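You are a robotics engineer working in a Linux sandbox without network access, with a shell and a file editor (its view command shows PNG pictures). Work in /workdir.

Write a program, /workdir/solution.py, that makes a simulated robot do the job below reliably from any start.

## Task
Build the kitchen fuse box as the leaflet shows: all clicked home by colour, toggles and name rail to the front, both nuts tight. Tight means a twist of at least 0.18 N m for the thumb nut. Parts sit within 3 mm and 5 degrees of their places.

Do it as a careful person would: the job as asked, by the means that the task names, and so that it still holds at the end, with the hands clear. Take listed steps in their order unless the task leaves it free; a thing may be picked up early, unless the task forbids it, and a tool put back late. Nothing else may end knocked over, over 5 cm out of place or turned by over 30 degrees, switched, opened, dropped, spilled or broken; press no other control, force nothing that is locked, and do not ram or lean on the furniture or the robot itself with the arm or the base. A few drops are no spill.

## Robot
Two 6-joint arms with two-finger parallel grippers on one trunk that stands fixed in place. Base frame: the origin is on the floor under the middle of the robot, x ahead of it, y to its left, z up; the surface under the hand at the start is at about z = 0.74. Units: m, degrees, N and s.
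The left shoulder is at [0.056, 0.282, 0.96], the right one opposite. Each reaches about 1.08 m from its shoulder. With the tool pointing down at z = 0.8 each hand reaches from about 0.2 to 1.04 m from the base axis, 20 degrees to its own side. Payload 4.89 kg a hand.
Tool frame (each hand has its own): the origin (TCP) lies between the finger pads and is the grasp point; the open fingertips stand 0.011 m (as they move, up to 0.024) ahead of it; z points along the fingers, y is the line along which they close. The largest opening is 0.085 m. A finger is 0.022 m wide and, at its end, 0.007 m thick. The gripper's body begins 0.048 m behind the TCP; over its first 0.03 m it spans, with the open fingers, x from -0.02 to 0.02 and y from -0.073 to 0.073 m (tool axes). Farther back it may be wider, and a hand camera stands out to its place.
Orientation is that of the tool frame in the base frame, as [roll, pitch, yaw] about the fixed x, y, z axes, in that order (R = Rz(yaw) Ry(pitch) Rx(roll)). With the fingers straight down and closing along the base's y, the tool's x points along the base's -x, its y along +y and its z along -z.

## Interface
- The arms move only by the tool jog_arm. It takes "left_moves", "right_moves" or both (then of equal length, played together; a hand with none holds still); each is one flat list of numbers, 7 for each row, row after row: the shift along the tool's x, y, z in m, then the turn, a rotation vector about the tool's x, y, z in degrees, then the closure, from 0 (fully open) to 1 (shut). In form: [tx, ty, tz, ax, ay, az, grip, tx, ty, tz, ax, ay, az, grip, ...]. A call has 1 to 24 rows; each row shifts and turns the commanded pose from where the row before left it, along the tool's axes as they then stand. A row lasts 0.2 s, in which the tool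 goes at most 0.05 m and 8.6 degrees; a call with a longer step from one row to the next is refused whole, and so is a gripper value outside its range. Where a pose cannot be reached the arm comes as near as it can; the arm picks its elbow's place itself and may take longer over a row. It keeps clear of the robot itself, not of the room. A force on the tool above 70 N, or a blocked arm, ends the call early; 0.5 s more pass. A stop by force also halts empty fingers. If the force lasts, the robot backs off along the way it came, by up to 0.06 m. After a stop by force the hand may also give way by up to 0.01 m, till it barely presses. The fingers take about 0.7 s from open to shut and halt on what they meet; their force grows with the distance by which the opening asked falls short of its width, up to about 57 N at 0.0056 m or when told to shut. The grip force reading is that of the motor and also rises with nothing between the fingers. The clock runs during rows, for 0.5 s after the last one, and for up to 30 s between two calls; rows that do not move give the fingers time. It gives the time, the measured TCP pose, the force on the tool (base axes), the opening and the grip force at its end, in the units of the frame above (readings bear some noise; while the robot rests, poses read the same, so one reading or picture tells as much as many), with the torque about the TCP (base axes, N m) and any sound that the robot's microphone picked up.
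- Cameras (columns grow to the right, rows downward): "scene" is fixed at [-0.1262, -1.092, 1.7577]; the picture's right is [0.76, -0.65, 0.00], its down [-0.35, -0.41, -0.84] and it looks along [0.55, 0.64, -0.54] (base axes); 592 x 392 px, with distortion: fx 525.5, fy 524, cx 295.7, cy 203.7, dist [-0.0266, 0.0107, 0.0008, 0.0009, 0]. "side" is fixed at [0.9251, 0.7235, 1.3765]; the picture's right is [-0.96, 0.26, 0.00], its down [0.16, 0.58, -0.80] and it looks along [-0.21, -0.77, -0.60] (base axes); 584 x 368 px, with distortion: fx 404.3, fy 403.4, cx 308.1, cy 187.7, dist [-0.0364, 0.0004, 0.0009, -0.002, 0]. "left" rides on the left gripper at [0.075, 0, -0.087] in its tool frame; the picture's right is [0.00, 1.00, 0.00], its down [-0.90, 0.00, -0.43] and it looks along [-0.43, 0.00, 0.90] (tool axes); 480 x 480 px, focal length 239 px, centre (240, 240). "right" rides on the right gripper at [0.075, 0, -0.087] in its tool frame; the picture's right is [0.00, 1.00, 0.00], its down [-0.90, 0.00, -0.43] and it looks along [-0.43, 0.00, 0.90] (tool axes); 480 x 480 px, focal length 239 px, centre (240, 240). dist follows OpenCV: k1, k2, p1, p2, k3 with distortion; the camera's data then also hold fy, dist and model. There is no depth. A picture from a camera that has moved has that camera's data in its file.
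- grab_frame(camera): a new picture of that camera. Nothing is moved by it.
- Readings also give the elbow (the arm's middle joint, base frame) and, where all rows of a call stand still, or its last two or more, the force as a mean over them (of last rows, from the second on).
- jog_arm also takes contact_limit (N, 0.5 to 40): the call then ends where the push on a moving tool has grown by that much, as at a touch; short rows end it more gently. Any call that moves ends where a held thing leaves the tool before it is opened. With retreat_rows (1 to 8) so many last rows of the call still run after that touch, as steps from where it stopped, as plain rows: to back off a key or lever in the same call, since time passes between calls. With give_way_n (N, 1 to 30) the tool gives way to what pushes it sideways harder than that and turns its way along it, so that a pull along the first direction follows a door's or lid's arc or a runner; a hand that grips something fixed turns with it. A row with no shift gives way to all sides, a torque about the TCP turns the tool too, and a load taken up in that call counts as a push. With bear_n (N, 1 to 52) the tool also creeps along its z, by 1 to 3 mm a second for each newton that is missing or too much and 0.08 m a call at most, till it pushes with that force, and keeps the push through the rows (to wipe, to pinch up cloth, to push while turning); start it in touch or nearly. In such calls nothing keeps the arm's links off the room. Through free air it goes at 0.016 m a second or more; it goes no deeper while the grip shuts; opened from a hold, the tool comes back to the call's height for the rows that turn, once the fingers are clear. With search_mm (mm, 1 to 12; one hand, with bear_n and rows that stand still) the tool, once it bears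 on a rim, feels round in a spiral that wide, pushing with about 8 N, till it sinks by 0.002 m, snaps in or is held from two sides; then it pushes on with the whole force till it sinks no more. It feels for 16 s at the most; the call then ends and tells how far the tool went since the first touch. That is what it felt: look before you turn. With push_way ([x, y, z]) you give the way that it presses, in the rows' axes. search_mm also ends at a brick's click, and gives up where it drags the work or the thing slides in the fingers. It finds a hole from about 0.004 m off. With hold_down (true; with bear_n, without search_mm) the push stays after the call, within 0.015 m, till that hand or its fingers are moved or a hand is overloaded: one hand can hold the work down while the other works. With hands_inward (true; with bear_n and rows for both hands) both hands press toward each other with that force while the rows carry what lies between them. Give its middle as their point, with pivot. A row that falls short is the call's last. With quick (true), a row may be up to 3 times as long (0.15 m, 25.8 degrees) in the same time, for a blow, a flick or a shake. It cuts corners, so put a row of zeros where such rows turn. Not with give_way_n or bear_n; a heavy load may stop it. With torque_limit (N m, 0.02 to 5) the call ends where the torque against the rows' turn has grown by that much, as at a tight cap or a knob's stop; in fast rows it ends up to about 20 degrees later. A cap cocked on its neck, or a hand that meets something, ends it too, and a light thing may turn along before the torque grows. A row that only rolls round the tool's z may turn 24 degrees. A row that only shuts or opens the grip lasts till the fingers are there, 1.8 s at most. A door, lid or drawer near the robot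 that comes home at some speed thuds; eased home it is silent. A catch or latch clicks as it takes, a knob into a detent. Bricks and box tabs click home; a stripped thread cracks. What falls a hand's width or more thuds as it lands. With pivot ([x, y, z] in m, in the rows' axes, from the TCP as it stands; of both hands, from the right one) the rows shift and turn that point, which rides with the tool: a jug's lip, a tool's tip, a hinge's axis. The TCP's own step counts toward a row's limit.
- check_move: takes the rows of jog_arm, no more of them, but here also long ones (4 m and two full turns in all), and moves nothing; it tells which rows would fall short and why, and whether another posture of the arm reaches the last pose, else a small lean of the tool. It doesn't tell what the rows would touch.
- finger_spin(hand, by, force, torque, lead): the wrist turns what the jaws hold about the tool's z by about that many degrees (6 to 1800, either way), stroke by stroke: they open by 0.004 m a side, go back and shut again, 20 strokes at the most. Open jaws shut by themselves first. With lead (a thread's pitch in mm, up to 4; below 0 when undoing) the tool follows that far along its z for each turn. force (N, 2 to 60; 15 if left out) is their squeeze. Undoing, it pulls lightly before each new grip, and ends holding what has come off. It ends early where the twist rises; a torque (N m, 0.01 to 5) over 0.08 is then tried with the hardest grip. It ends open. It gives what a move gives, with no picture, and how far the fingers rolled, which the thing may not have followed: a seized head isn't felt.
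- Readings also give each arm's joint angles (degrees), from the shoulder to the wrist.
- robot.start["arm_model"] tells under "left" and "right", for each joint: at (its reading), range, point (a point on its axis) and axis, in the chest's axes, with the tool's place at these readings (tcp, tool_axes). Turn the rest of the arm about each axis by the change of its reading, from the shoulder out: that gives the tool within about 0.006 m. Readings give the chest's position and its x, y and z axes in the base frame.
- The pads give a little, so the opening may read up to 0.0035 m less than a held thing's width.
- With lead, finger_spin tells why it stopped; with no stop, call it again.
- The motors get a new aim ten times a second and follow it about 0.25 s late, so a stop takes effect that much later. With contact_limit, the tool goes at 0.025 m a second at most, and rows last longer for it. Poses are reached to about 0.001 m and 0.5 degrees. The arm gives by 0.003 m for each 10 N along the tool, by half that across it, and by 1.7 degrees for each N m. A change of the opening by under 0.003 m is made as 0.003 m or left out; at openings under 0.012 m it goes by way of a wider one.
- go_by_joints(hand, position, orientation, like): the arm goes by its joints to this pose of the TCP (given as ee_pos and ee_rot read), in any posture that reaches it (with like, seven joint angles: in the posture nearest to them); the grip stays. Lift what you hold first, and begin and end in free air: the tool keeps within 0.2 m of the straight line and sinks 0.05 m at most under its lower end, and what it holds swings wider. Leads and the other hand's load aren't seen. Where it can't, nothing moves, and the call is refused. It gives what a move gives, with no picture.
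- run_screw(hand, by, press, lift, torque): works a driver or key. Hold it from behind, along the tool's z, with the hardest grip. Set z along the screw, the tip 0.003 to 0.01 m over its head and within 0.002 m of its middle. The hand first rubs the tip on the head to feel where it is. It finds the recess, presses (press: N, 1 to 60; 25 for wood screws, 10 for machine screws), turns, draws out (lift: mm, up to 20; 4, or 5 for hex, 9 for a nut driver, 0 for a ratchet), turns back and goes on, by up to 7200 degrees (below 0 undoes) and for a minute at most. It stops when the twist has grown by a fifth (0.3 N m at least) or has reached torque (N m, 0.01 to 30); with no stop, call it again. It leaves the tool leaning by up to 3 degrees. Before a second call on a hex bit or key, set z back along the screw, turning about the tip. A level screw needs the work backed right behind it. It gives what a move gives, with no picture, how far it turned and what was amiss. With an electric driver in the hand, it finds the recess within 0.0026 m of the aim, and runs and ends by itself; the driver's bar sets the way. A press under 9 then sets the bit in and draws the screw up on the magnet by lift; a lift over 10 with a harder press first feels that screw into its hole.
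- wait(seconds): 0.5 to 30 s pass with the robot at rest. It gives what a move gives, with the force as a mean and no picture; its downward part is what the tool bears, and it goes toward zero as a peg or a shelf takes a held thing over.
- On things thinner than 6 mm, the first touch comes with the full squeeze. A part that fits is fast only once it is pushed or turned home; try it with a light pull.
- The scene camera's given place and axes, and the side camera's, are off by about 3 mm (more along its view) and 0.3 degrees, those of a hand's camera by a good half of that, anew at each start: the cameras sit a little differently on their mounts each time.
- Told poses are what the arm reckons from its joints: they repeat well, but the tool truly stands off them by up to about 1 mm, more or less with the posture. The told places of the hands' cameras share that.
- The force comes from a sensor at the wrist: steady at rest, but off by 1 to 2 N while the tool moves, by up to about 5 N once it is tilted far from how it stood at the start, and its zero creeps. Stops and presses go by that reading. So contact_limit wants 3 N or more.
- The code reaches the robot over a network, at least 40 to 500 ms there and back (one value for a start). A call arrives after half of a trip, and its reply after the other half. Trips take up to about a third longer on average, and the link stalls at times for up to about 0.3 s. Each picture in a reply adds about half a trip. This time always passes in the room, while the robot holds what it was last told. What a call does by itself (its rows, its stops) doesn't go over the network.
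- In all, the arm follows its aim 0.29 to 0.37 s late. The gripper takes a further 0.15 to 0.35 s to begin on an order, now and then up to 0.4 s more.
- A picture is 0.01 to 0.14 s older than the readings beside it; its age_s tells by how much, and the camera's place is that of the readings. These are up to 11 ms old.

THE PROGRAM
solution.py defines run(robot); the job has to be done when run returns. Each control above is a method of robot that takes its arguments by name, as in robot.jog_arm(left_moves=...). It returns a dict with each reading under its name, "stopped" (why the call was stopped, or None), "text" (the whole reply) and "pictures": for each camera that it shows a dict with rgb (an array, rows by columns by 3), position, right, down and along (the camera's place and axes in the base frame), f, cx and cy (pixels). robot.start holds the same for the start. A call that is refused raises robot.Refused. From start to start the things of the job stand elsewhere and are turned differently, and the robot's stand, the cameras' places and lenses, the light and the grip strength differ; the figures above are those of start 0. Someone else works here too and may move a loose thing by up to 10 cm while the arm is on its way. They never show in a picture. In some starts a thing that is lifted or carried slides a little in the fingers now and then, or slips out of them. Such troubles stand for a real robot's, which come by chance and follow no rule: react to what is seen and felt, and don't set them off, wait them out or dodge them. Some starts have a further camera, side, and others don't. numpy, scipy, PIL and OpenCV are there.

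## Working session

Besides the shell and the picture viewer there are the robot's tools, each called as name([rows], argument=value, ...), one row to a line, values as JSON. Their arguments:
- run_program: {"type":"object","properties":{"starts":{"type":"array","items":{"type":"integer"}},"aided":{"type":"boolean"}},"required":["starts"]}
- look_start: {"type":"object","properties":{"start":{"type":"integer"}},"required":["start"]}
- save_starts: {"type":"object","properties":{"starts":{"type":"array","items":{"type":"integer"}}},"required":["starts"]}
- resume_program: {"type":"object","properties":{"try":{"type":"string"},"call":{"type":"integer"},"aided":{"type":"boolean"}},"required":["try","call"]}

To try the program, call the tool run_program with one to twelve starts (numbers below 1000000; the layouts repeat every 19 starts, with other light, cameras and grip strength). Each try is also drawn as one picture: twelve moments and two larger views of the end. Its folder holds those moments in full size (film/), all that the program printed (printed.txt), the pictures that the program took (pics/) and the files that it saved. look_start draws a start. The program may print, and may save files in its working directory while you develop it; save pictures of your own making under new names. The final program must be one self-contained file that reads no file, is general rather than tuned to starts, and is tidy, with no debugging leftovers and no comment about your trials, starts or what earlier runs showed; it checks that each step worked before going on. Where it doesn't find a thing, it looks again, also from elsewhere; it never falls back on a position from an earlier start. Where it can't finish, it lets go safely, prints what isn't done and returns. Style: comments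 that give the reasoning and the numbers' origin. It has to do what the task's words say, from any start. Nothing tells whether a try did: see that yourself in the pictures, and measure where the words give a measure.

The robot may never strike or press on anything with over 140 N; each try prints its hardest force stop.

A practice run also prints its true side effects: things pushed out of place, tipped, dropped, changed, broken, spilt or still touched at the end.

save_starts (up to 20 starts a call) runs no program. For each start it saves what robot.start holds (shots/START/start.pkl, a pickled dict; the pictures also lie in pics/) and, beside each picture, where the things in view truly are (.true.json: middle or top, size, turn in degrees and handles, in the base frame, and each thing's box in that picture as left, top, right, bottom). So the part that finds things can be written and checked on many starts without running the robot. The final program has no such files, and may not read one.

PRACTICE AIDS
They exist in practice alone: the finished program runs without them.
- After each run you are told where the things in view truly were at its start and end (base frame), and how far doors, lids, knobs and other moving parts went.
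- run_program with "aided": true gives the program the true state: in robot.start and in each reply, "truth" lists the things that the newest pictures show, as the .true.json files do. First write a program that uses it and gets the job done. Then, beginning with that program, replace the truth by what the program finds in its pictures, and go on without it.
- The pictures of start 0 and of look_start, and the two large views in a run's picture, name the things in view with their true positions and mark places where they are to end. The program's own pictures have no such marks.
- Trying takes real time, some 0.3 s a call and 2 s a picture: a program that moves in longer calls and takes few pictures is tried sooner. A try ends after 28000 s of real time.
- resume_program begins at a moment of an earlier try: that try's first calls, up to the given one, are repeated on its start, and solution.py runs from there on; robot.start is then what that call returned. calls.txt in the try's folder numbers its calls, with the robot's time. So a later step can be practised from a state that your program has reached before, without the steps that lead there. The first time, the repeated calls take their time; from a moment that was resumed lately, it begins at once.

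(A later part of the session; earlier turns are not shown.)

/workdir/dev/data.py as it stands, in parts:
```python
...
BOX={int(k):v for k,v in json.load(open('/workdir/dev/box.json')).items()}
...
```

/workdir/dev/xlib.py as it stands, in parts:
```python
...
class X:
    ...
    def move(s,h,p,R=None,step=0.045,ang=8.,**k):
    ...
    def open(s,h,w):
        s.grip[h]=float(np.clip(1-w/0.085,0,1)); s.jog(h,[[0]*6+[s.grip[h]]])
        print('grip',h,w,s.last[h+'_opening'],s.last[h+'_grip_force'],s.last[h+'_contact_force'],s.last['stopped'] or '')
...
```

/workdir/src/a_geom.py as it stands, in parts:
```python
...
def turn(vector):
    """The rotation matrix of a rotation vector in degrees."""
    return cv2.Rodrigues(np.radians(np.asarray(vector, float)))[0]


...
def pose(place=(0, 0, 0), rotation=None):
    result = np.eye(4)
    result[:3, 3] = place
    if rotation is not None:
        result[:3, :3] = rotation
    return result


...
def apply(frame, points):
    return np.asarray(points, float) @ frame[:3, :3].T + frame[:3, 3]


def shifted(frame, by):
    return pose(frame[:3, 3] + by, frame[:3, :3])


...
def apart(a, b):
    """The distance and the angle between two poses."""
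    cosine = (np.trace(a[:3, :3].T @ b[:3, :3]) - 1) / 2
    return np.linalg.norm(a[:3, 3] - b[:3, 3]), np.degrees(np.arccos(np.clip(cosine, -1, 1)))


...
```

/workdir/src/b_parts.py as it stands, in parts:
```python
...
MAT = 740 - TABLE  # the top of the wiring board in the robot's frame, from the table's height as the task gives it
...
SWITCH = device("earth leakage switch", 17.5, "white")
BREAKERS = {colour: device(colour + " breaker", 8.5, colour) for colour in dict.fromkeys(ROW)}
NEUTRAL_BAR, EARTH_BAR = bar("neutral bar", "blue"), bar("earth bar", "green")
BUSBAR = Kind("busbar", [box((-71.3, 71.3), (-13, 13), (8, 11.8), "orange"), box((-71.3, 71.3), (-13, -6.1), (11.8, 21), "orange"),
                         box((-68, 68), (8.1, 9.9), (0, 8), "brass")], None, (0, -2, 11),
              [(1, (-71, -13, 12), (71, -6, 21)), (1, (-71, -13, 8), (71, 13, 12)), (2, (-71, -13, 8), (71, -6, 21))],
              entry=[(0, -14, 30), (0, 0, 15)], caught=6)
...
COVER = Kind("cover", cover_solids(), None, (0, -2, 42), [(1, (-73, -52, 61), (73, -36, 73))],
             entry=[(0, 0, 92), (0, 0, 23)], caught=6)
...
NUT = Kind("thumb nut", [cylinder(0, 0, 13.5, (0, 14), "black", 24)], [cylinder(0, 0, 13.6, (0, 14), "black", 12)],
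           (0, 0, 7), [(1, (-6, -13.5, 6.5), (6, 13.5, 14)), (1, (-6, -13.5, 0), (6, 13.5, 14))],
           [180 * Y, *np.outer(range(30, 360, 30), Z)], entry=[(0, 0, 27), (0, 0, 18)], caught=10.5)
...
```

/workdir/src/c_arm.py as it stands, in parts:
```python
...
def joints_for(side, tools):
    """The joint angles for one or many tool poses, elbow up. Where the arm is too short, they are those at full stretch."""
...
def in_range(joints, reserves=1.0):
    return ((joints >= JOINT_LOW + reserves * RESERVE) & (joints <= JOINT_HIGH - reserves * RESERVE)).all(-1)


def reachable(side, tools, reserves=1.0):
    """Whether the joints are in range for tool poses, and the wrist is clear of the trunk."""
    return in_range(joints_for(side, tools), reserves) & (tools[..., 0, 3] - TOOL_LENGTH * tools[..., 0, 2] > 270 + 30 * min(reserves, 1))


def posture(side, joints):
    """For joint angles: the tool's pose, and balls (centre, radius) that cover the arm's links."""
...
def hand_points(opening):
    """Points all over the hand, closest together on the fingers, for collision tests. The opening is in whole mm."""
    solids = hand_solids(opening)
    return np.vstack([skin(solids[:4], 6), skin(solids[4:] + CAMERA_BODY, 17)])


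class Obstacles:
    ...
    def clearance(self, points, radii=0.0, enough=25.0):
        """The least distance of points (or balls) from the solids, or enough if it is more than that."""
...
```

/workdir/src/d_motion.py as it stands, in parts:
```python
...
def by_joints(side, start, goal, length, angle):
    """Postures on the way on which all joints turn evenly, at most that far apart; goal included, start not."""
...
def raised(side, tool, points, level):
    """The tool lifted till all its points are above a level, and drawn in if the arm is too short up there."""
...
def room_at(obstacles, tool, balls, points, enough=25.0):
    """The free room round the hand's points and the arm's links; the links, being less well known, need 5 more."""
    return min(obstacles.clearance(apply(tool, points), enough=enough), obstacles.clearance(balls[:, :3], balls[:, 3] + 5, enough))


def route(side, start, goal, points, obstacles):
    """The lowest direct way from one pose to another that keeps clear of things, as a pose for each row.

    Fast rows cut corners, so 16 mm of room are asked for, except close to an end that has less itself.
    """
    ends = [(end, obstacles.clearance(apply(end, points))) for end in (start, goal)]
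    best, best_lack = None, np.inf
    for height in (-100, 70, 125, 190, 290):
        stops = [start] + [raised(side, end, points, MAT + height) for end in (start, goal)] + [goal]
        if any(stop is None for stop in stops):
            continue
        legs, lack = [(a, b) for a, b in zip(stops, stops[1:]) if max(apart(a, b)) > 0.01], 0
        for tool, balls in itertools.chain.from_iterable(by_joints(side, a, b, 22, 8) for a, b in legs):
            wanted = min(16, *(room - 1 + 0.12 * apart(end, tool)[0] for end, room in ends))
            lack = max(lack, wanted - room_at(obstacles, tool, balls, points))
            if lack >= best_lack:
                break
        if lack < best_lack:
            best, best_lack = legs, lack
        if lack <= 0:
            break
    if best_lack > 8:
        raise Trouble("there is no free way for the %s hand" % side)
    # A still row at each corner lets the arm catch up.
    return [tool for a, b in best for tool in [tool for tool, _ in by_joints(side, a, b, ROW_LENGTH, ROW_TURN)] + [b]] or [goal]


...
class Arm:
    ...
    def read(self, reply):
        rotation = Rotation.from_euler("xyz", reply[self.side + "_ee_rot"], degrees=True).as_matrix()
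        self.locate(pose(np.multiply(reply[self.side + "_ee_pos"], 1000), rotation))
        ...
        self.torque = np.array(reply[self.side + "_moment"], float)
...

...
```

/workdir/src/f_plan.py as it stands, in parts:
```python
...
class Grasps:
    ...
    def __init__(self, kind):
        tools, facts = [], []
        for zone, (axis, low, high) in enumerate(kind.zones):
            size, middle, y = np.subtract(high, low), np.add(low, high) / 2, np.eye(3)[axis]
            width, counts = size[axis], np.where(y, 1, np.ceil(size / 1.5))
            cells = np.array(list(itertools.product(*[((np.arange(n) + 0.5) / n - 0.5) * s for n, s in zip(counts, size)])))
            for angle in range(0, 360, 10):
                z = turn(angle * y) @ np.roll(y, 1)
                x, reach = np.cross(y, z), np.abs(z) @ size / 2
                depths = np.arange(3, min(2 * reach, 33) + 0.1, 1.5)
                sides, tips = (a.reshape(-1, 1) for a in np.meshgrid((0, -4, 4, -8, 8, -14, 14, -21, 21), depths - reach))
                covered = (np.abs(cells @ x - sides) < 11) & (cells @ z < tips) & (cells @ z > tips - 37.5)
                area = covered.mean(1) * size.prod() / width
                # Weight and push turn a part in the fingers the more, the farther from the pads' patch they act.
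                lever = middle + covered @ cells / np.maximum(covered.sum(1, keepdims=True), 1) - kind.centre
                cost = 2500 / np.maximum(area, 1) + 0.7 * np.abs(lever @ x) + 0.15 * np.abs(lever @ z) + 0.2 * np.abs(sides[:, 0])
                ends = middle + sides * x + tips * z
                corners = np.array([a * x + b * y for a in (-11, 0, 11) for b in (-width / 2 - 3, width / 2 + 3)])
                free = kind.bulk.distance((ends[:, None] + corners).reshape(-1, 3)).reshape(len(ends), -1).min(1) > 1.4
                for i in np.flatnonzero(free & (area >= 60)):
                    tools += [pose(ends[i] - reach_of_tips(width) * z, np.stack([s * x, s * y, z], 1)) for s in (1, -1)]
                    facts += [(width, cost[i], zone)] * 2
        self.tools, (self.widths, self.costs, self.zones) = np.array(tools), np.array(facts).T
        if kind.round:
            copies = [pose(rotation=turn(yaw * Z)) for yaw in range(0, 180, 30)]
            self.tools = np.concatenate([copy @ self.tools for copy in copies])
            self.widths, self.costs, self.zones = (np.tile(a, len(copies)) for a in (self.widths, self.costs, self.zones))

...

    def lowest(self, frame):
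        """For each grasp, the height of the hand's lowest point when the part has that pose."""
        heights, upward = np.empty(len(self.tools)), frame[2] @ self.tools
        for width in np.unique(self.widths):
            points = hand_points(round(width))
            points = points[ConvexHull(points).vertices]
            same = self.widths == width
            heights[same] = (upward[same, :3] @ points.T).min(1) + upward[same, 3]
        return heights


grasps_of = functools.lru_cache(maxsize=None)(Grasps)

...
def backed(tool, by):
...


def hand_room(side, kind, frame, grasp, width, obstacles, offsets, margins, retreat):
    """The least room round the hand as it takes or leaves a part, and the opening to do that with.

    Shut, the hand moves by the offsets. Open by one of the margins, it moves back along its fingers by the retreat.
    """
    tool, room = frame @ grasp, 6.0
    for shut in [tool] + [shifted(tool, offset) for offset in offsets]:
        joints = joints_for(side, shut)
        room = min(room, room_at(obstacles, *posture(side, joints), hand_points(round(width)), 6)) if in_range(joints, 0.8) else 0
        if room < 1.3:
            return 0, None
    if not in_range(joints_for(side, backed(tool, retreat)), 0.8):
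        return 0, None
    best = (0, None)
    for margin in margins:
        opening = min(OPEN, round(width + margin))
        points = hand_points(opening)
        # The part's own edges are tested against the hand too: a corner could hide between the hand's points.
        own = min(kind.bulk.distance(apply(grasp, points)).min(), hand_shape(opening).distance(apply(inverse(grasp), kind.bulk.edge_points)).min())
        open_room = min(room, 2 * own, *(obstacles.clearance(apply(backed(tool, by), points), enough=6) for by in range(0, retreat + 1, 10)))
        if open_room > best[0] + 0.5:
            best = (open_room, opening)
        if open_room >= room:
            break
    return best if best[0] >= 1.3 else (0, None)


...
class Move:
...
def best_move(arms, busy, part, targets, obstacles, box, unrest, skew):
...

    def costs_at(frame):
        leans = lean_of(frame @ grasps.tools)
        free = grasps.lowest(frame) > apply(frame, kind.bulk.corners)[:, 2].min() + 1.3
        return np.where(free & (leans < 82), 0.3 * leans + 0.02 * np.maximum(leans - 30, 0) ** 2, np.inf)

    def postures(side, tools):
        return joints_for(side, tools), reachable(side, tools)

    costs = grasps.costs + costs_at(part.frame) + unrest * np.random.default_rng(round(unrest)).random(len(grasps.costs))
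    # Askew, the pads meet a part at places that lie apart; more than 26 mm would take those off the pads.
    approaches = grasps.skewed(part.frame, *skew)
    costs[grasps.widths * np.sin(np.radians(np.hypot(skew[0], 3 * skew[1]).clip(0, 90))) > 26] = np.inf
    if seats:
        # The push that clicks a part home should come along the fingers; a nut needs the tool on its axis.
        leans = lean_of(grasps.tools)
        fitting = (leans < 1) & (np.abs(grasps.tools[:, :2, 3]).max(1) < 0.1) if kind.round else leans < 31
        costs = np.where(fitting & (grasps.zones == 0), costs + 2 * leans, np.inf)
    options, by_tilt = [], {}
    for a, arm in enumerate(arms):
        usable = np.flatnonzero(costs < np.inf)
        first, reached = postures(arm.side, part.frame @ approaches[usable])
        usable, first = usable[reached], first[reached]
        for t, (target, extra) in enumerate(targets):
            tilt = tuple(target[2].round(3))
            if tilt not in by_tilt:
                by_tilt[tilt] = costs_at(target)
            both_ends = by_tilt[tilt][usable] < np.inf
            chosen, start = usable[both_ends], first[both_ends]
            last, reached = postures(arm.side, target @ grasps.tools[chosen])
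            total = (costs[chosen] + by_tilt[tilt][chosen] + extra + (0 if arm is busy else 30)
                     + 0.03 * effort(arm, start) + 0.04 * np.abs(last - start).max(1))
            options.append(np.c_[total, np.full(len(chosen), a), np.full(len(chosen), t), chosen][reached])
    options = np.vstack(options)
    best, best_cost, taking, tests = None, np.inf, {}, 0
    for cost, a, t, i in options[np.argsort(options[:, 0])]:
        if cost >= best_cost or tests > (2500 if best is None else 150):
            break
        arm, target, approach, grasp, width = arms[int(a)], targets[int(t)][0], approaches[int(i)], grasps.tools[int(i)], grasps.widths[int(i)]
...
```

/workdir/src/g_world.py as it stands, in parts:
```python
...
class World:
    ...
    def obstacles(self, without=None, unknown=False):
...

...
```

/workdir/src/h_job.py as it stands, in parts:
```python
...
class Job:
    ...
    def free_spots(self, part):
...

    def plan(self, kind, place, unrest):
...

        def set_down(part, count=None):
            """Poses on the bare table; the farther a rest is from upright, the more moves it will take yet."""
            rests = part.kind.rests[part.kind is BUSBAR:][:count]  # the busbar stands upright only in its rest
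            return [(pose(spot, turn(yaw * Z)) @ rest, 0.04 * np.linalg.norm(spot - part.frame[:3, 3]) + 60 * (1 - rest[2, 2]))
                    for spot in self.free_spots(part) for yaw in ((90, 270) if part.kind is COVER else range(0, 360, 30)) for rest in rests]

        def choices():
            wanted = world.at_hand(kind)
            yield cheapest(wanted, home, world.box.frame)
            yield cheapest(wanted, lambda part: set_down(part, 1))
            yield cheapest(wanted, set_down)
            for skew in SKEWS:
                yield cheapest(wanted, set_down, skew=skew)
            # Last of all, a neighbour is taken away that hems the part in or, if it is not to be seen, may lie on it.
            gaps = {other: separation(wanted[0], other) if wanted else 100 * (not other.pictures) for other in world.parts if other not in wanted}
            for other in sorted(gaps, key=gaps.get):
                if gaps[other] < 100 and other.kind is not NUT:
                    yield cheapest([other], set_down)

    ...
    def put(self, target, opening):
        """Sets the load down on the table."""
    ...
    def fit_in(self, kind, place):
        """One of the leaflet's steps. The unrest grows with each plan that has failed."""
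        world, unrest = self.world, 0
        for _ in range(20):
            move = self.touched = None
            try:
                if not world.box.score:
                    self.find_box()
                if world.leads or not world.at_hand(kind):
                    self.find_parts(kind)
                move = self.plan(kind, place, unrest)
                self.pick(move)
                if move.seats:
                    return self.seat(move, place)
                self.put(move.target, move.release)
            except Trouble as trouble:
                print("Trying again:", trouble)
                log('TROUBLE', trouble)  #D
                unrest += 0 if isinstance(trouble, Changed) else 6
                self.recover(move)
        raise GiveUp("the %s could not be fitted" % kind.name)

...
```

```bash
cd /workdir/dev; export OMP_NUM_THREADS=1 OPENBLAS_NUM_THREADS=1
cat ../tmp/p1.txt | grep -n "FAIL\|EXC\|None" | cut -c1-500 | tail -22; python -c "
from p1 import *
for k in (BUSBAR,COVER,NUT,SWITCH,BREAKERS['red'],EARTH_BAR): print(k.name,[r[2,:3].round(2).tolist() for r in k.rests],len(k.stances),len(grasps_of(k).tools))
print(BOX)"
```

```text
9:4 0 t=337 cpu=11 R10/10(112)[27,62]R40/50(97)[23,26]R0/0(22)[26,65] R20/20(127)[33,68]L40/50(128)[23,27]R0/0(51)[28,68] R40/50(90)[31,52]R0/0(17)[37,50] R0/0(24)[32,92] R0/0(20)[28,50] R0/0(21)[23,50] R0/0(20)[26,50] R0/0(40)[30,50] R0/0(21)[22,50] L0/0(53)[28,92] L0/0(22)None L0/0(30)[13,118] R0/0(62)[35,118]
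10:4 1 t=324 cpu=12 R10/10(109)[28,65]R60/30(96)[22,17]R0/0(22)[26,65] R20/20(128)[31,68]R40/50(98)[26,27]R0/0(22)[28,68] R50/40(73)[34,40]R0/0(20)[45,50] R0/0(21)[32,92] R0/0(20)[28,50] R0/0(21)[23,50] R0/0(20)[26,50] R0/0(37)[30,50] R0/0(21)[22,50] L0/0(53)[28,92] L0/0(22)None L0/0(30)[13,118] R0/0(62)[35,118]
14:6 1 t=305 cpu=12 R0/0(100)[31,68]R0/0(81)[8,11]R0/0(81)[8,11]R0/0(81)[8,11]R0/0(81)[8,11]R0/0(81)[8,11]FAIL R40/50(105)[28,26]R0/0(21)[26,65] R30/60(88)NoneR0/0(13)[15,50] R0/0(21)[33,92] R0/0(20)[27,50] R0/0(21)[24,50] R0/0(21)[26,50] R0/0(37)[31,50] R0/0(21)[23,50] R0/0(23)[29,92] R0/0(37)[30,118] R0/0(29)[14,118] R0/0(30)[40,118]
19:9 0 t=326 cpu=12 R10/10(133)NoneR40/50(99)[26,27]R10/10(48)[32,65] R40/40(154)[32,68]R60/30(98)[22,22]R0/0(23)[30,65] R40/50(73)[26,49]R0/0(18)[37,50] R0/0(21)[32,92] R0/0(20)[29,50] R0/0(21)[23,50] R0/0(20)[27,50] R0/0(36)[30,50] R0/0(21)[22,50] L0/0(58)[30,92] L10/10(51)[20,118] L0/0(31)[14,118] R0/0(61)[35,118]
busbar [[0.0, 0.0, 1.0], [0.0, 0.35, 0.94], [-0.0, -0.43, -0.9], [0.0, 1.0, 0.0], [0.0, -0.93, 0.36]] 209 6138
cover [[0.0, 0.0, 1.0], [0.0, -0.1, -0.99], [0.0, 1.0, 0.0], [0.0, -1.0, 0.0], [1.0, 0.0, 0.0], [-1.0, 0.0, 0.0]] 210 2118
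thumb nut [[0.0, 0.0, 1.0], [1.0, -0.0, 0.0]] 33 20328
earth leakage switch [[0.0, 0.0, 1.0], [1.0, 0.0, 0.0], [-1.0, 0.0, 0.0], [-0.0, -0.2, -0.98], [0.0, 1.0, 0.0], [0.0, -1.0, 0.0], [-0.0, 0.77, -0.64], [-0.0, -0.77, -0.64]] 208 35846
red breaker [[0.0, 0.0, 1.0], [1.0, 0.0, 0.0], [-1.0, 0.0, 0.0], [-0.0, 0.77, -0.64], [-0.0, -0.77, -0.64], [0.0, 1.0, 0.0], [0.0, -1.0, 0.0], [-0.0, -0.2, -0.98]] 208 30494
earth bar [[0.0, 0.0, 1.0], [0.0, 1.0, 0.0], [-0.0, 0.0, -1.0], [1.0, 0.0, 0.0]] 157 17488
{0: [755, 0], 1: [755, 50], 2: [655, -50], 3: [755, -50], 4: [805, -50], 5: [705, 100], 6: [655, -50], 7: [805, 100], 8: [705, 50], 9: [855, -100], 10: [655, 50], 11: [655, 50], 12: [805, 50], 13: [805, 0], 14: [705, 50], 15: [805, -100], 16: [655, -50], 17: [755, 0], 18: [855, -50]}
```

```bash
cd /workdir; python - <<'E'
import re
p='src/f_plan.py'; s=open(p).read()
old=s[s.index("    def lowest(self, frame):"):s.index("grasps_of = ")]
new='''    def costs_at(self, frame):
        """What each grasp's lean costs when the part lies in a pose; inf where the hand would meet the ground."""
        up = tuple(frame[2, :3].round(3))
        if up not in self.by_tilt:
            upward, lowest = np.array([*up, 0]) @ self.tools, np.empty(len(self.tools))
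            for width in np.unique(self.widths):
                points, same = hand_points(round(width)), self.widths == width
                lowest[same] = (upward[same, :3] @ points[ConvexHull(points).vertices].T).min(1) + upward[same, 3]
            leans = np.degrees(np.arccos(np.clip(-upward[:, 2], -1, 1)))
            free = (lowest > (self.kind.bulk.corners @ up).min() + 1.3) & (leans < 82)
            self.by_tilt[up] = np.where(free, 0.3 * leans + 0.02 * np.maximum(leans - 30, 0) ** 2, np.inf)
        return self.by_tilt[up]

    def righting_costs(self, frames, uprights):
        """For each of some poses, about what it costs to bring the part from there into any upright one, in the open."""
        costs = self.costs + self.costs_at(frames[0]) + self.costs_at(uprights[0])
        usable = np.argsort(costs)[:400]
        tools = [np.array(poses)[:, None] @ self.tools[usable] for poses in (frames, uprights)]
        reached = [reachable(side, tools[0], 1.5) & reachable(side, tools[1], 1.5).any(0) for side in ("left", "right")]
        return np.where(np.any(reached, 0), costs[usable], np.inf).min(1)


'''
s=s.replace(old,new)
s=s.replace('''        tools, facts = [], []
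        for zone''','''        self.kind, self.by_tilt, tools, facts = kind, {}, [], []
        for zone''')
old=s[s.index("    def costs_at(frame):\n        leans"):s.index("    def postures(side, tools):")]
s=s.replace(old,'')
s=s.replace('''    costs = grasps.costs + costs_at(part.frame) + unrest * np.random.default_rng(round(unrest)).random(len(grasps.costs))
''','''    chance = np.random.default_rng(unrest)
    costs = grasps.costs + grasps.costs_at(part.frame) + unrest * chance.random(len(grasps.costs))
''')
s=s.replace("    options, by_tilt = [], {}\n","    options = []\n")
s=s.replace('''            tilt = tuple(target[2].round(3))
            if tilt not in by_tilt:
                by_tilt[tilt] = costs_at(target)
            both_ends = by_tilt[tilt][usable] < np.inf
''','''            at_target = grasps.costs_at(target) + extra + unrest * chance.random()
            both_ends = at_target[usable] < np.inf
''')
s=s.replace("by_tilt[tilt][chosen] + extra + (0","at_target[chosen] + (0")
open(p,'w').write(s)
p='src/h_job.py'; s=open(p).read()
old=s[s.index("        def set_down(part, count=None):"):s.index("        def choices():")]
new='''        def set_down(part, count=None):
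            """Poses on the bare table, each with the cost of the moves that it leaves to be made."""
            rests, targets = part.kind.rests[part.kind is BUSBAR:][:count], []  # the busbar stands upright only in its rest
            for spot in self.free_spots(part):
                turns = [pose(spot, turn(yaw * Z)) for yaw in range(0, 360, 30)]
                for rest in rests:
                    frames = [frame @ rest for frame in turns]
                    ahead = np.zeros(len(frames)) if rest is rests[0] else np.minimum(
                        grasps_of(part.kind).righting_costs(frames, [frame @ rests[0] for frame in turns]), 260 - 60 * rest[2, 2])
                    targets += zip(frames, ahead + 0.04 * np.linalg.norm(spot - part.frame[:3, 3]))
            return targets

'''
s=s.replace(old,new)
s=s.replace('''                self.put(move.target, move.release)
            except''','''                self.put(move.target, move.release)
                unrest += 6 * (attempt > 1)
            except''').replace("        for _ in range(20):\n            move = self.touched","        for attempt in range(20):\n            move = self.touched")
open(p,'w').write(s)
E
cd dev; export OMP_NUM_THREADS=1 OPENBLAS_NUM_THREADS=1; pkill -f p1.py; (timeout 570 python p1.py 6,2,10,16,11,9,18,7 > ../tmp/p1a.txt 2>&1 &) ; timeout 560 python p1.py 0,1,3,4,5,8,12,13,14,15,17 > ../tmp/p1b.txt 2>&1; cat ../tmp/p1a.txt ../tmp/p1b.txt | sed 's/\[[0-9,]*\]//g' | cut -c1-200;  grep -c "FAIL\|EXC" ../tmp/p1?.txt
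```

```text
6 0 t=299 cpu=14 R0/0(108)R40/50(100)R0/0(22) R40/50(105)R0/0(24) R40/50(85)R0/0(17) R0/0(24) R0/0(20) R0/0(21) R0/0(21) R0/0(40) R0/0(21) R0/0(23) R0/0(37) R0/0(29) R0/0(30)
6 1 t=291 cpu=11 R0/0(108)R40/50(98)R0/0(22) R40/50(103)R0/0(21) R30/60(83)R0/0(14) R0/0(21) R0/0(20) R0/0(21) R0/0(21) R0/0(37) R0/0(21) R0/0(23) R0/0(37) R0/0(29) R0/0(30)
2 0 t=253 cpu=9 R0/0(19) R0/0(112)R40/50(99)R0/0(22) R0/0(12) R0/0(24) R0/0(20) R0/0(21) R0/0(21) R0/0(40) R0/0(21) R0/0(23) R0/0(37) R0/0(29) R0/0(30)
2 1 t=251 cpu=9 R0/0(19) R0/0(112)R40/50(98)R0/0(22) R0/0(12) R0/0(24) R0/0(20) R0/0(21) R0/0(21) R0/0(40) R0/0(21) R0/0(23) R0/0(37) R0/0(29) R0/0(30)
10 0 t=301 cpu=10 R0/0(110)R40/50(100)R0/0(22) R30/60(117)R0/0(22) R10/80(143)R0/0(20) R0/0(21) R0/0(20) R0/0(22) R0/0(21) R0/0(37) R0/0(21) L0/0(52) L0/0(22) L0/0(30) L0/0(31)
10 1 t=307 cpu=10 R30/60(118)R0/0(22) R0/0(112)L60/30(127)L0/0(22) L30/60(83)L0/0(13) R0/0(54) R0/0(20) R0/0(22) R0/0(21) R0/0(37) R0/0(21) L0/0(52) L0/0(22) L0/0(30) L0/0(31)
16 0 t=299 cpu=9 R0/0(107)R40/50(97)R0/0(21) R40/50(118)R0/0(22) R30/60(81)R0/0(13) R0/0(24) R0/0(20) R0/0(21) R0/0(21) R0/0(40) R0/0(21) R0/0(23) R0/0(37) R0/0(29) R0/0(30)
16 1 t=321 cpu=11 R0/0(106)R30/60(110)R0/0(21) R0/0(108)R40/50(101)R0/0(23) R40/50(71)R0/0(13) R0/0(21) R0/0(20) R0/0(21) R0/0(21) R0/0(37) R0/0(21) R0/0(23) R0/0(37) R0/0(29) R0/0(30)
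11 0 t=308 cpu=11 L30/60(151)L0/0(22) L0/0(110)L40/50(97)L0/0(21) L40/50(95)L0/0(17) R0/0(54) R0/0(20) R0/0(22) R0/0(21) R0/0(37) R0/0(21) L0/0(52) L0/0(22) L0/0(30) L0/0(31)
11 1 t=281 cpu=9 R40/50(117)R0/0(22) R30/60(118)R0/0(22) R40/50(71)R0/0(13) R0/0(21) R0/0(20) R0/0(22) R0/0(21) R0/0(37) R0/0(21) L0/0(52) L0/0(22) L0/0(30) L0/0(31)
9 0 t=326 cpu=13 R10/10(141)NoneR40/50(99)R10/10(48) R40/40(162)R60/30(98)R0/0(23) R40/50(73)R0/0(18) R0/0(21) R0/0(20) R0/0(21) R0/0(20) R0/0(36) R0/0(21) L0/0(58) L10/10(51) L0/0(31) R0/0(61)
9 1 t=314 cpu=11 R10/10(141)NoneR40/50(99)R10/10(49) R40/40(164)R60/30(95)R0/0(22) R40/50(71)R0/0(14) R0/0(21) R0/0(20) R0/0(21) R0/0(20) R0/0(36) R0/0(21) L0/0(58) L10/10(51) L0/0(31) R0/0(61)
18 0 t=355 cpu=21 R40/50(150)L60/30(171) L0/0(34)!coverL50/50(203)(20, 0)L30/60(108)R0/0(58) R20/70(101)NoneR0/0(15) R0/0(24) R0/0(20) R0/0(22) R0/0(20) R0/0(40) R0/0(21) L0/0(53) L0/0(25) L0/0(30) R0
18 1 t=331 cpu=10 R30/30(155)R60/30(98)R20/20(75) L40/40(213)(-10, 0)L40/50(98)R0/0(56) R60/30(135) R0/0(21) R0/0(20) R0/0(22) R0/0(20) R0/0(37) R0/0(21) L0/0(53) L0/0(22) L0/0(30) R0/0(62)
7 0 t=327 cpu=11 R40/50(153)L70/20(150) L10/10(118)(-10, 0)L40/50(99)L0/0(22) L0/0(94)L30/60(78)L0/0(18) R10/10(80) R0/0(35) R0/0(23) R0/0(20) R0/0(38) R0/0(22) L0/0(52) L0/0(22) L0/0(29) L0/0(31)
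7 1 t=319 cpu=11 R40/40(174)R40/50(99)L0/0(51) L40/50(116)(-10, 0)L0/0(24) L30/60(128)L0/0(19) R10/10(80) R0/0(35) R0/0(23) R0/0(20) R0/0(38) R0/0(22) L0/0(52) L0/0(22) L0/0(29) L0/0(31)
0 0 t=296 cpu=14 L40/50(146)L0/0(22) L10/10(123)L40/50(99)L0/0(22) L60/30(131) R0/0(54) R0/0(20) R0/0(22) R0/0(20) R0/0(37) R0/0(21) L0/0(52) L0/0(22) L0/0(30) L0/0(32)
0 1 t=316 cpu=11 R10/10(122)R60/30(98)R0/0(22) R10/10(122)R40/50(99)R0/0(22) R30/60(87)R0/0(19) R0/0(21) R0/0(20) R0/0(22) R0/0(20) R0/0(37) R0/0(21) L0/0(52) L0/0(22) L0/0(30) L0/0(32)
1 0 t=305 cpu=10 R30/60(117)R0/0(23) L0/0(144)L60/30(96)L0/0(23) L60/30(139) R0/0(54) R0/0(20) R0/0(22) R0/0(20) R0/0(37) R0/0(22) L0/0(52) L0/0(22) L0/0(29) L0/0(31)
1 1 t=335 cpu=11 R0/0(112)R60/30(96)R0/0(23) L0/0(142)L40/50(98)L0/0(22) R30/60(124)R0/0(19) R0/0(21) R0/0(20) R0/0(22) R0/0(20) R0/0(37) R0/0(22) L0/0(52) L0/0(22) L0/0(29) L0/0(31)
3 0 t=303 cpu=10 R10/10(119)R40/50(97)R0/0(23) R30/30(151)R30/60(109)R0/0(22) R0/0(12) R0/0(24) R0/0(20) R0/0(21) R0/0(20) R0/0(40) R0/0(21) R0/0(30) L0/0(53) L0/0(30) L0/0(32)
3 1 t=283 cpu=9 R30/60(118)R0/0(21) R50/40(151)R50/40(61)R0/0(21) R0/0(12) R0/0(21) R0/0(20) R0/0(21) R0/0(20) R0/0(36) R0/0(21) R0/0(30) L0/0(53) L0/0(30) L0/0(32)
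4 0 t=337 cpu=11 R10/10(120)R40/50(97)R0/0(22) R20/20(135)L40/50(128)R0/0(51) R40/50(90)R0/0(17) R0/0(24) R0/0(20) R0/0(21) R0/0(20) R0/0(40) R0/0(21) L0/0(53) L0/0(22)None L0/0(30) R0/0(62)
4 1 t=324 cpu=12 R10/10(118)R60/30(96)R0/0(22) R20/20(136)R40/50(98)R0/0(22) R50/40(73)R0/0(20) R0/0(21) R0/0(20) R0/0(21) R0/0(20) R0/0(37) R0/0(21) L0/0(53) L0/0(22)None L0/0(30) R0/0(62)
5 0 t=342 cpu=12 R20/20(128)!earth leakage switchR10/10(118)R40/50(98)R0/0(22) L0/0(146)L40/50(99)L0/0(21) L40/50(68)L0/0(13) R0/0(54) R0/0(20) R0/0(22) R0/0(20) R0/0(37) R0/0(22) L0/0(53) L0/0(22) L0
5 1 t=316 cpu=10 R30/60(118)R0/0(23) L0/0(144)R30/60(133)R0/0(22) R30/60(96)R0/0(13) R0/0(21) R0/0(20) R0/0(22) R0/0(20) R0/0(37) R0/0(22) L0/0(53) L0/0(22) L0/0(29) L0/0(31)
8 0 t=313 cpu=12 R30/60(80)!earth leakage switchR0/0(110)R40/50(99)R0/0(22) R0/0(107)R40/50(97)R0/0(24) R0/0(19) R0/0(21) R0/0(20) R0/0(22) R0/0(20) R0/0(37) R0/0(21) L0/0(52) L0/0(22) L0/0(30) L0/0(3
8 1 t=301 cpu=11 R0/0(110)R60/30(96)R0/0(23) R30/60(118)R0/0(22) L60/30(167) R0/0(54) R0/0(20) R0/0(22) R0/0(20) R0/0(37) R0/0(21) L0/0(52) L0/0(22) L0/0(30) L0/0(31)
12 0 t=305 cpu=11 R20/20(145)R30/60(103)L0/0(52) L0/0(97)L40/50(99)L0/0(24) L0/0(11) R0/0(54) R0/0(20) R0/0(22) R0/0(20) R0/0(38) R0/0(22) L0/0(52) L0/0(22) L0/0(29) L0/0(32)
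12 1 t=299 cpu=9 R20/20(145)R60/30(98)L0/0(51) L40/50(107)L0/0(22) L0/0(11) R0/0(54) R0/0(20) R0/0(22) R0/0(20) R0/0(38) R0/0(22) L0/0(52) L0/0(22) L0/0(29) L0/0(32)
13 0 t=88 cpu=3 R20/20(137)R60/30(98)R10/10(48) EXC Trouble('there is no free way for the left hand')
13 1 t=304 cpu=10 L40/50(146)L0/0(22) L30/30(159)L60/30(99)L10/10(48) L10/10(39) R0/0(54) R0/0(20) R0/0(22) R0/0(20) R0/0(37) R0/0(21) L0/0(53) L0/0(22) L0/0(30) R0/0(62)
14 0 t=315 cpu=10 R0/0(108)R60/30(96)R0/0(23) R10/10(121)R30/60(105)R0/0(22) R40/50(89)R0/0(14) R0/0(21) R0/0(20) R0/0(22) R0/0(20) R0/0(37) R0/0(21) L0/0(52) L0/0(22) L0/0(30) L0/0(31)
14 1 t=334 cpu=11 R0/0(110)R60/30(96)R0/0(23) R10/10(117)R40/50(98)R0/0(24) R0/0(126)R50/40(65)R0/0(16) R0/0(24) R0/0(20) R0/0(22) R0/0(20) R0/0(40) R0/0(21) L0/0(52) L0/0(22) L0/0(30) L0/0(31)
15 0 t=22 cpu=1 EXC Trouble('there is no free way for the right hand')
15 1 t=350 cpu=12 R10/10(119)R40/50(97)R0/0(23) R20/20(139)L40/50(129)R0/0(51) R0/0(117)R70/20(127) R0/0(24) R0/0(20) R0/0(21) R0/0(20) R0/0(40) R0/0(21) R0/0(30) L0/0(53) L0/0(31) R0/0(61)
17 0 t=329 cpu=11 R40/50(90)!earth leakage switchR0/0(110)R40/50(97)R0/0(24) L10/10(154)L40/50(97)L0/0(22) L0/0(16) R0/0(54) R0/0(20) R0/0(22) R0/0(20) R0/0(37) R0/0(21) L0/0(52) L0/0(22) L0/0(30) L0/
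17 1 t=305 cpu=9 R30/60(117)R0/0(22) L10/10(162)L60/30(96)L0/0(23) L60/30(135) R0/0(54) R0/0(20) R0/0(22) R0/0(20) R0/0(37) R0/0(21) L0/0(52) L0/0(22) L0/0(30) L0/0(32)
../tmp/p1a.txt:0
../tmp/p1b.txt:2
```

```bash
cd /workdir/dev; export OMP_NUM_THREADS=1 OPENBLAS_NUM_THREADS=1; timeout 200 python p1.py 15 v 2>&1 | tail -22 | cut -c1-220; timeout 200 python p1.py 13 v 2>&1 | tail -18 | cut -c1-220
```

```text
 plan neutral bar right put (0, 0) cost 118 tests 92/2950 room 4.4 4.6 zone 1 lean 10 10 w 70.0 85.0 80 tip [ 0.  -0.5  9.1]
   carry (36, 65)
 plan neutral bar right put (0, 0) cost 96 tests 55/185 room 2.1 3.5 zone 1 lean 60 30 w 70.0 85.0 80 tip [0.  4.6 9. ]
Traceback (most recent call last):
  File "/workdir/dev/p1.py", line 34, in <module>
    job.travel(backed(part.frame@mv.approach,STANDOFF),mv.opening); arm.line(part.frame@mv.approach); arm.set_opening(mv.width); arm.load,arm.hold,arm.width=part,inverse(mv.grasp),mv.width
    ~~~~~~~~~~^^^^^^^^^^^^^^^^^^^^^^^^^^^^^^^^^^^^^^^^^^^^^^^^^^^^
  File "/workdir/src/h_job.py", line 24, in travel
    self.arm.travel(goal, self.world.obstacles(self.arm.load), self.world.site, opening)
    ~~~~~~~~~~~~~~~^^^^^^^^^^^^^^^^^^^^^^^^^^^^^^^^^^^^^^^^^^^^^^^^^^^^^^^^^^^^^^^^^^^^^
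  File "/workdir/src/d_motion.py", line 242, in travel
    stopped = self.follow(path or route(self.side, self.tool, goal, points, obstacles))
                                  ~~~~~^^^^^^^^^^^^^^^^^^^^^^^^^^^^^^^^^^^^^^^^^^^^^^^
  File "/workdir/src/d_motion.py", line 77, in route
    raise Trouble("there is no free way for the %s hand" % side)
Trouble: there is no free way for the right hand
 plan neutral bar right seat (0, 0) cost 48 tests 72/2228 room 6.0 4.2 zone 0 lean 10 10 w 14.0 30 24 tip [4.2 0.  8.2]
   carry (27, 65)
 plan earth bar left put (0, 0) cost 185 tests 145/9430 room 2.0 6.0 zone 2 lean 30 60 w 22.0 38 32 tip [-4.2  0.7 11. ]
   carry (36, 118)
 plan earth bar left seat (0, 0) cost 137 tests 34/152 room 3.4 2.4 zone 0 lean 60 30 w 14.0 30 24 tip [-0.1  0.   8.8]
Traceback (most recent call last):
  File "/workdir/dev/p1.py", line 34, in <module>
    job.travel(backed(part.frame@mv.approach,STANDOFF),mv.opening); arm.line(part.frame@mv.approach); arm.set_opening(mv.width); arm.load,arm.hold,arm.width=part,inverse(mv.grasp),mv.width
    ~~~~~~~~~~^^^^^^^^^^^^^^^^^^^^^^^^^^^^^^^^^^^^^^^^^^^^^^^^^^^^
  File "/workdir/src/h_job.py", line 24, in travel
    self.arm.travel(goal, self.world.obstacles(self.arm.load), self.world.site, opening)
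    ~~~~~~~~~~~~~~~^^^^^^^^^^^^^^^^^^^^^^^^^^^^^^^^^^^^^^^^^^^^^^^^^^^^^^^^^^^^^^^^^^^^^
  File "/workdir/src/d_motion.py", line 242, in travel
    stopped = self.follow(path or route(self.side, self.tool, goal, points, obstacles))
                                  ~~~~~^^^^^^^^^^^^^^^^^^^^^^^^^^^^^^^^^^^^^^^^^^^^^^^
  File "/workdir/src/d_motion.py", line 77, in route
    raise Trouble("there is no free way for the %s hand" % side)
Trouble: there is no free way for the left hand
```

```bash
cd /workdir/dev; export OMP_NUM_THREADS=1 OPENBLAS_NUM_THREADS=1; cat > /tmp/dbg.py <<'E'
import sys; sys.argv=['p1.py',sys.argv[1]]
sys.path.insert(0,'/workdir/dev')
import p1,data
G=data.LAST; orig=G['route']
from p1 import *
def route2(side,start,goal,points,obstacles):
    try: return orig(side,start,goal,points,obstacles)
    except Trouble:
        print('start',start[:3,3],joints_for(side,start),'goal',goal[:3,3],joints_for(side,goal))
        ends=[(end,obstacles.clearance(apply(end,points))) for end in (start,goal)]; print([e[1] for e in ends], [room_at(obstacles,*posture(side,joints_for(side,e)),points) for e in (start,goal)])
        for height in (-100,70,125,190,290):
            stops=[start]+[raised(side,e,points,MAT+height) for e in (start,goal)]+[goal]
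            if any(s is None for s in stops): print(height,'none',[s is None for s in stops]); continue
            legs=[(a,b) for a,b in zip(stops,stops[1:]) if max(apart(a,b))>0.01]
            print(height,[[ (round(obstacles.clearance(apply(t,points))),round(obstacles.clearance(b[:,:3],b[:,3]+5))) for t,b in by_joints(side,a,b_,22,8)] for a,b_ in legs])
        raise
G['route']=route2
src=open('/workdir/dev/p1.py').read().split("if __name__=='__main__':")[1]
exec('if 1:'+src)
E
timeout 200 python /tmp/dbg.py 15,13 2>&1 | cut -c1-400
```

```text
start [ 575.3 -241.8  792.1] [  9.1  26.6 117.1 147.3  99.3  68.8] goal [ 612.3 -306.   789.8] [-17.6  45.1  88.4  81.6  54.2  24.6]
[np.float64(23.387369256516877), np.float64(8.696645917068281)] [np.float64(23.38736925652313), np.float64(-21.531470599845022)]
-100 [[(7, 25), (-2, 25), (-6, 25), (-8, 25), (-9, 25), (-7, 25), (0, 25), (9, 21), (15, 13), (9, -22)]]
70 [[(25, 25), (25, 25)], [(25, 25), (25, 25), (25, 25), (24, 25), (23, 25), (25, 25), (25, 25), (25, 25), (25, 23), (25, -8)], [(25, -9), (17, -21), (9, -22)]]
125 [[(25, 25), (25, 25), (25, 25), (25, 25), (25, 25)], [(25, 25), (25, 25), (25, 25), (25, 25), (25, 25), (25, 25), (25, 25), (25, 25), (25, 25), (25, 25)], [(25, 19), (25, 6), (25, -9), (21, -17), (9, -22)]]
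190 [[(25, 25), (25, 25), (25, 25), (25, 25), (25, 25), (25, 25), (25, 25), (25, 25)], [(25, 25), (25, 25), (25, 25), (25, 25), (25, 25), (25, 25), (25, 25), (25, 25), (25, 25), (25, 25)], [(25, 25), (25, 25), (25, 25), (25, 19), (25, 7), (25, -10), (21, -17), (9, -22)]]
290 [[(25, 25), (25, 25), (25, 25), (25, 25), (25, 25), (25, 25), (25, 25), (25, 25), (25, 25), (25, 25), (25, 25), (25, 25), (25, 25), (25, 25)], [(25, 25), (25, 25), (25, 25), (25, 25), (25, 25), (25, 25), (25, 25), (25, 25), (25, 25), (25, 25)], [(25, 25), (25, 25), (25, 25), (25, 25), (25, 25), (25, 25), (25, 25), (25, 25), (25, 15), (25, 4), (25, -11), (20, -18), (9, -22)]]
15 0 t=22 cpu=1 EXC Trouble('there is no free way for the right hand')
15 1 t=350 cpu=14 R10/10(119)[41,69]R40/50(97)[26,27]R0/0(23)[27,65] R20/20(139)[33,63]L40/50(129)[23,27]R0/0(51)[28,68] R0/0(117)[20,86]R70/20(127)[45,54] R0/0(24)[32,92] R0/0(20)[28,50] R0/0(21)[23,50] R0/0(20)[26,50] R0/0(40)[30,50] R0/0(21)[22,50] R0/0(30)[29,92] L0/0(53)[20,118] L0/0(31)[13,118] R0/0(61)[36,118]
start [580.5 102.3 797.9] [ 35.   52.8  72.7  80.7 135.2 144.4] goal [651.5 150.  817.1] [ 9.5 70.3 31.2 41.9 81.8  4.8]
[np.float64(14.666537676270934), np.float64(19.653304395642067)] [np.float64(14.66653767632863), np.float64(6.9873300437054695)]
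-100 [[(10, 25), (5, 25), (1, 25), (-2, 25), (-6, 25), (-6, 25), (-6, 25), (-6, 25), (-7, 25), (-6, 25), (-6, 25), (-3, 25), (-1, 15), (2, 5), (6, -1), (11, -1), (16, 1), (20, 3), (18, 5), (20, 7)]]
70 [[(15, 25), (19, 25), (25, 25)], [(22, 25), (17, 25), (12, 25), (10, 25), (9, 25), (8, 25), (8, 25), (7, 25), (6, 25), (7, 25), (7, 25), (8, 25), (9, 25), (10, 25), (12, 25), (14, 25), (18, 25), (22, 25), (25, 25), (25, 25)], [(25, 19), (20, 7)]]
125 [[(15, 25), (20, 25), (25, 25), (25, 25), (25, 25), (25, 25)], [(25, 25), (25, 25), (25, 25), (25, 25), (25, 25), (25, 25), (25, 25), (25, 25), (25, 25), (25, 25), (25, 25), (25, 25), (25, 25), (25, 25), (25, 25), (25, 25), (25, 25), (25, 25), (25, 25), (25, 25)], [(25, 25), (25, 25), (25, 25), (20, 7)]]
190 [[(16, 25), (21, 25), (25, 25), (25, 25), (25, 25), (25, 25), (25, 25), (25, 25), (25, 25)], [(25, 25), (25, 25), (25, 25), (25, 25), (25, 25), (25, 25), (25, 25), (25, 25), (25, 25), (25, 25), (25, 25), (25, 25), (25, 25), (25, 25), (25, 25), (25, 25), (25, 25), (25, 25), (25, 25), (25, 25)], [(25, 25), (25, 25), (25, 25), (25, 25), (25, 25), (25, 25), (20, 7)]]
290 [[(17, 25), (21, 25), (25, 25), (25, 25), (25, 25), (25, 25), (25, 25), (25, 25), (25, 25), (25, 25), (25, 25), (25, 25), (25, 25), (25, 25)], [(25, 25), (25, 25), (25, 25), (25, 25), (25, 25), (25, 25), (25, 25), (25, 25), (25, 25), (25, 25), (25, 25), (25, 25), (25, 25), (25, 25), (25, 25), (25, 25), (25, 25), (25, 25), (25, 25), (25, 25)], [(25, 25), (25, 25), (25, 25), (25, 25), (25, 25), 
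13 0 t=88 cpu=3 R20/20(137)[28,52]R60/30(98)[27,28]R10/10(48)[27,65] EXC Trouble('there is no free way for the left hand')
13 1 t=304 cpu=11 L40/50(146)[39,93]L0/0(22)[24,65] L30/30(159)[30,118]L60/30(99)[27,28]L10/10(48)[25,65] L10/10(39)[27,50] R0/0(54)[32,92] R0/0(20)[28,50] R0/0(22)[23,50] R0/0(20)[26,50] R0/0(37)[30,50] R0/0(21)[22,50] L0/0(53)[28,92] L0/0(22)[25,118] L0/0(30)[12,118] R0/0(62)[36,118]
```

```bash
cd /workdir; python - <<'E'
p='src/d_motion.py'; s=open(p).read()
s=s.replace("    ends = [(end, obstacles.clearance(apply(end, points))) for end in (start, goal)]","    ends = [(end, room_at(obstacles, *posture(side, joints_for(side, end)), points)) for end in (start, goal)]")
open(p,'w').write(s)
p='src/f_plan.py'; s=open(p).read()
old=s[s.index("    tool, room = frame @ grasp, 6.0"):s.index("    best = (0, None)")]
new='''    tool, room = frame @ grasp, 6.0
    for stop in [tool] + [shifted(tool, offset) for offset in offsets] + [backed(tool, retreat / 2), backed(tool, retreat)]:
        joints = joints_for(side, stop)
        room = min(room, room_at(obstacles, *posture(side, joints), hand_points(round(width)), 6)) if in_range(joints, 0.8) else 0
        if room < 1.3:
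            return 0, None
'''
s=s.replace(old,new)
open(p,'w').write(s)
E
cd dev; export OMP_NUM_THREADS=1 OPENBLAS_NUM_THREADS=1; (timeout 570 python p1.py 6,2,10,16,11,9,18,7,17 > ../tmp/p1a.txt 2>&1 &) ; timeout 560 python p1.py 13,15,0,1,3,4,5,8,12,14 > ../tmp/p1b.txt 2>&1; sleep 5; cat ../tmp/p1a.txt ../tmp/p1b.txt | sed 's/\[[0-9,]*\]//g' | grep "^18\|^13\|^15\|^9\|FAIL\|EXC" | cut -c1-260;  wc -l ../tmp/p1?.txt
```

```text
9 0 t=326 cpu=12 R10/10(141)NoneR40/50(99)R10/10(48) R40/40(162)R60/30(98)R0/0(23) R40/50(73)R0/0(18) R0/0(21) R0/0(20) R0/0(21) R0/0(20) R0/0(36) R0/0(21) L0/0(58) L10/10(51) L0/0(31) R0/0(61)
9 1 t=314 cpu=12 R10/10(141)NoneR40/50(99)R10/10(49) R40/40(164)R60/30(95)R0/0(22) R40/50(71)R0/0(14) R0/0(21) R0/0(20) R0/0(21) R0/0(20) R0/0(36) R0/0(21) L0/0(58) L10/10(51) L0/0(31) R0/0(61)
18 0 t=354 cpu=24 R40/50(150)L60/30(187) L0/0(34)!coverL50/50(203)(20, 0)L30/60(108)R0/0(58) R20/70(101)NoneR0/0(15) R0/0(24) R0/0(20) R0/0(22) R0/0(20) R0/0(40) R0/0(21) L0/0(53) L0/0(25) L0/0(30) R0/0(62)
18 1 t=331 cpu=12 R30/30(155)R60/30(98)R20/20(75) L40/40(213)(-10, 0)L40/50(98)R0/0(56) R60/30(135) R0/0(21) R0/0(20) R0/0(22) R0/0(20) R0/0(37) R0/0(21) L0/0(53) L0/0(22) L0/0(30) R0/0(62)
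13 0 t=313 cpu=16 R20/20(137)R60/30(98)R10/10(48) L30/60(185)L60/30(152) L10/10(39) R0/0(54) R0/0(20) R0/0(22) R0/0(20) R0/0(37) R0/0(21) L0/0(53) L0/0(22) L0/0(30) R0/0(62)
13 1 t=304 cpu=11 L40/50(146)L0/0(22) L30/30(159)L60/30(99)L10/10(48) L10/10(39) R0/0(54) R0/0(20) R0/0(22) R0/0(20) R0/0(37) R0/0(21) L0/0(53) L0/0(22) L0/0(30) R0/0(62)
15 0 t=314 cpu=12 R10/10(118)R40/50(97)R0/0(22) R40/50(116)R0/0(23) R40/50(81)R0/0(13) R0/0(24) R0/0(20) R0/0(21) R0/0(20) R0/0(40) R0/0(21) R0/0(30) L0/0(53) L0/0(31) R0/0(61)
15 1 t=350 cpu=13 R10/10(119)R40/50(97)R0/0(23) R20/20(139)L40/50(129)R0/0(51) R0/0(117)R70/20(127) R0/0(24) R0/0(20) R0/0(21) R0/0(20) R0/0(40) R0/0(21) R0/0(30) L0/0(53) L0/0(31) R0/0(61)
   18 ../tmp/p1a.txt
   20 ../tmp/p1b.txt
   38 total
```

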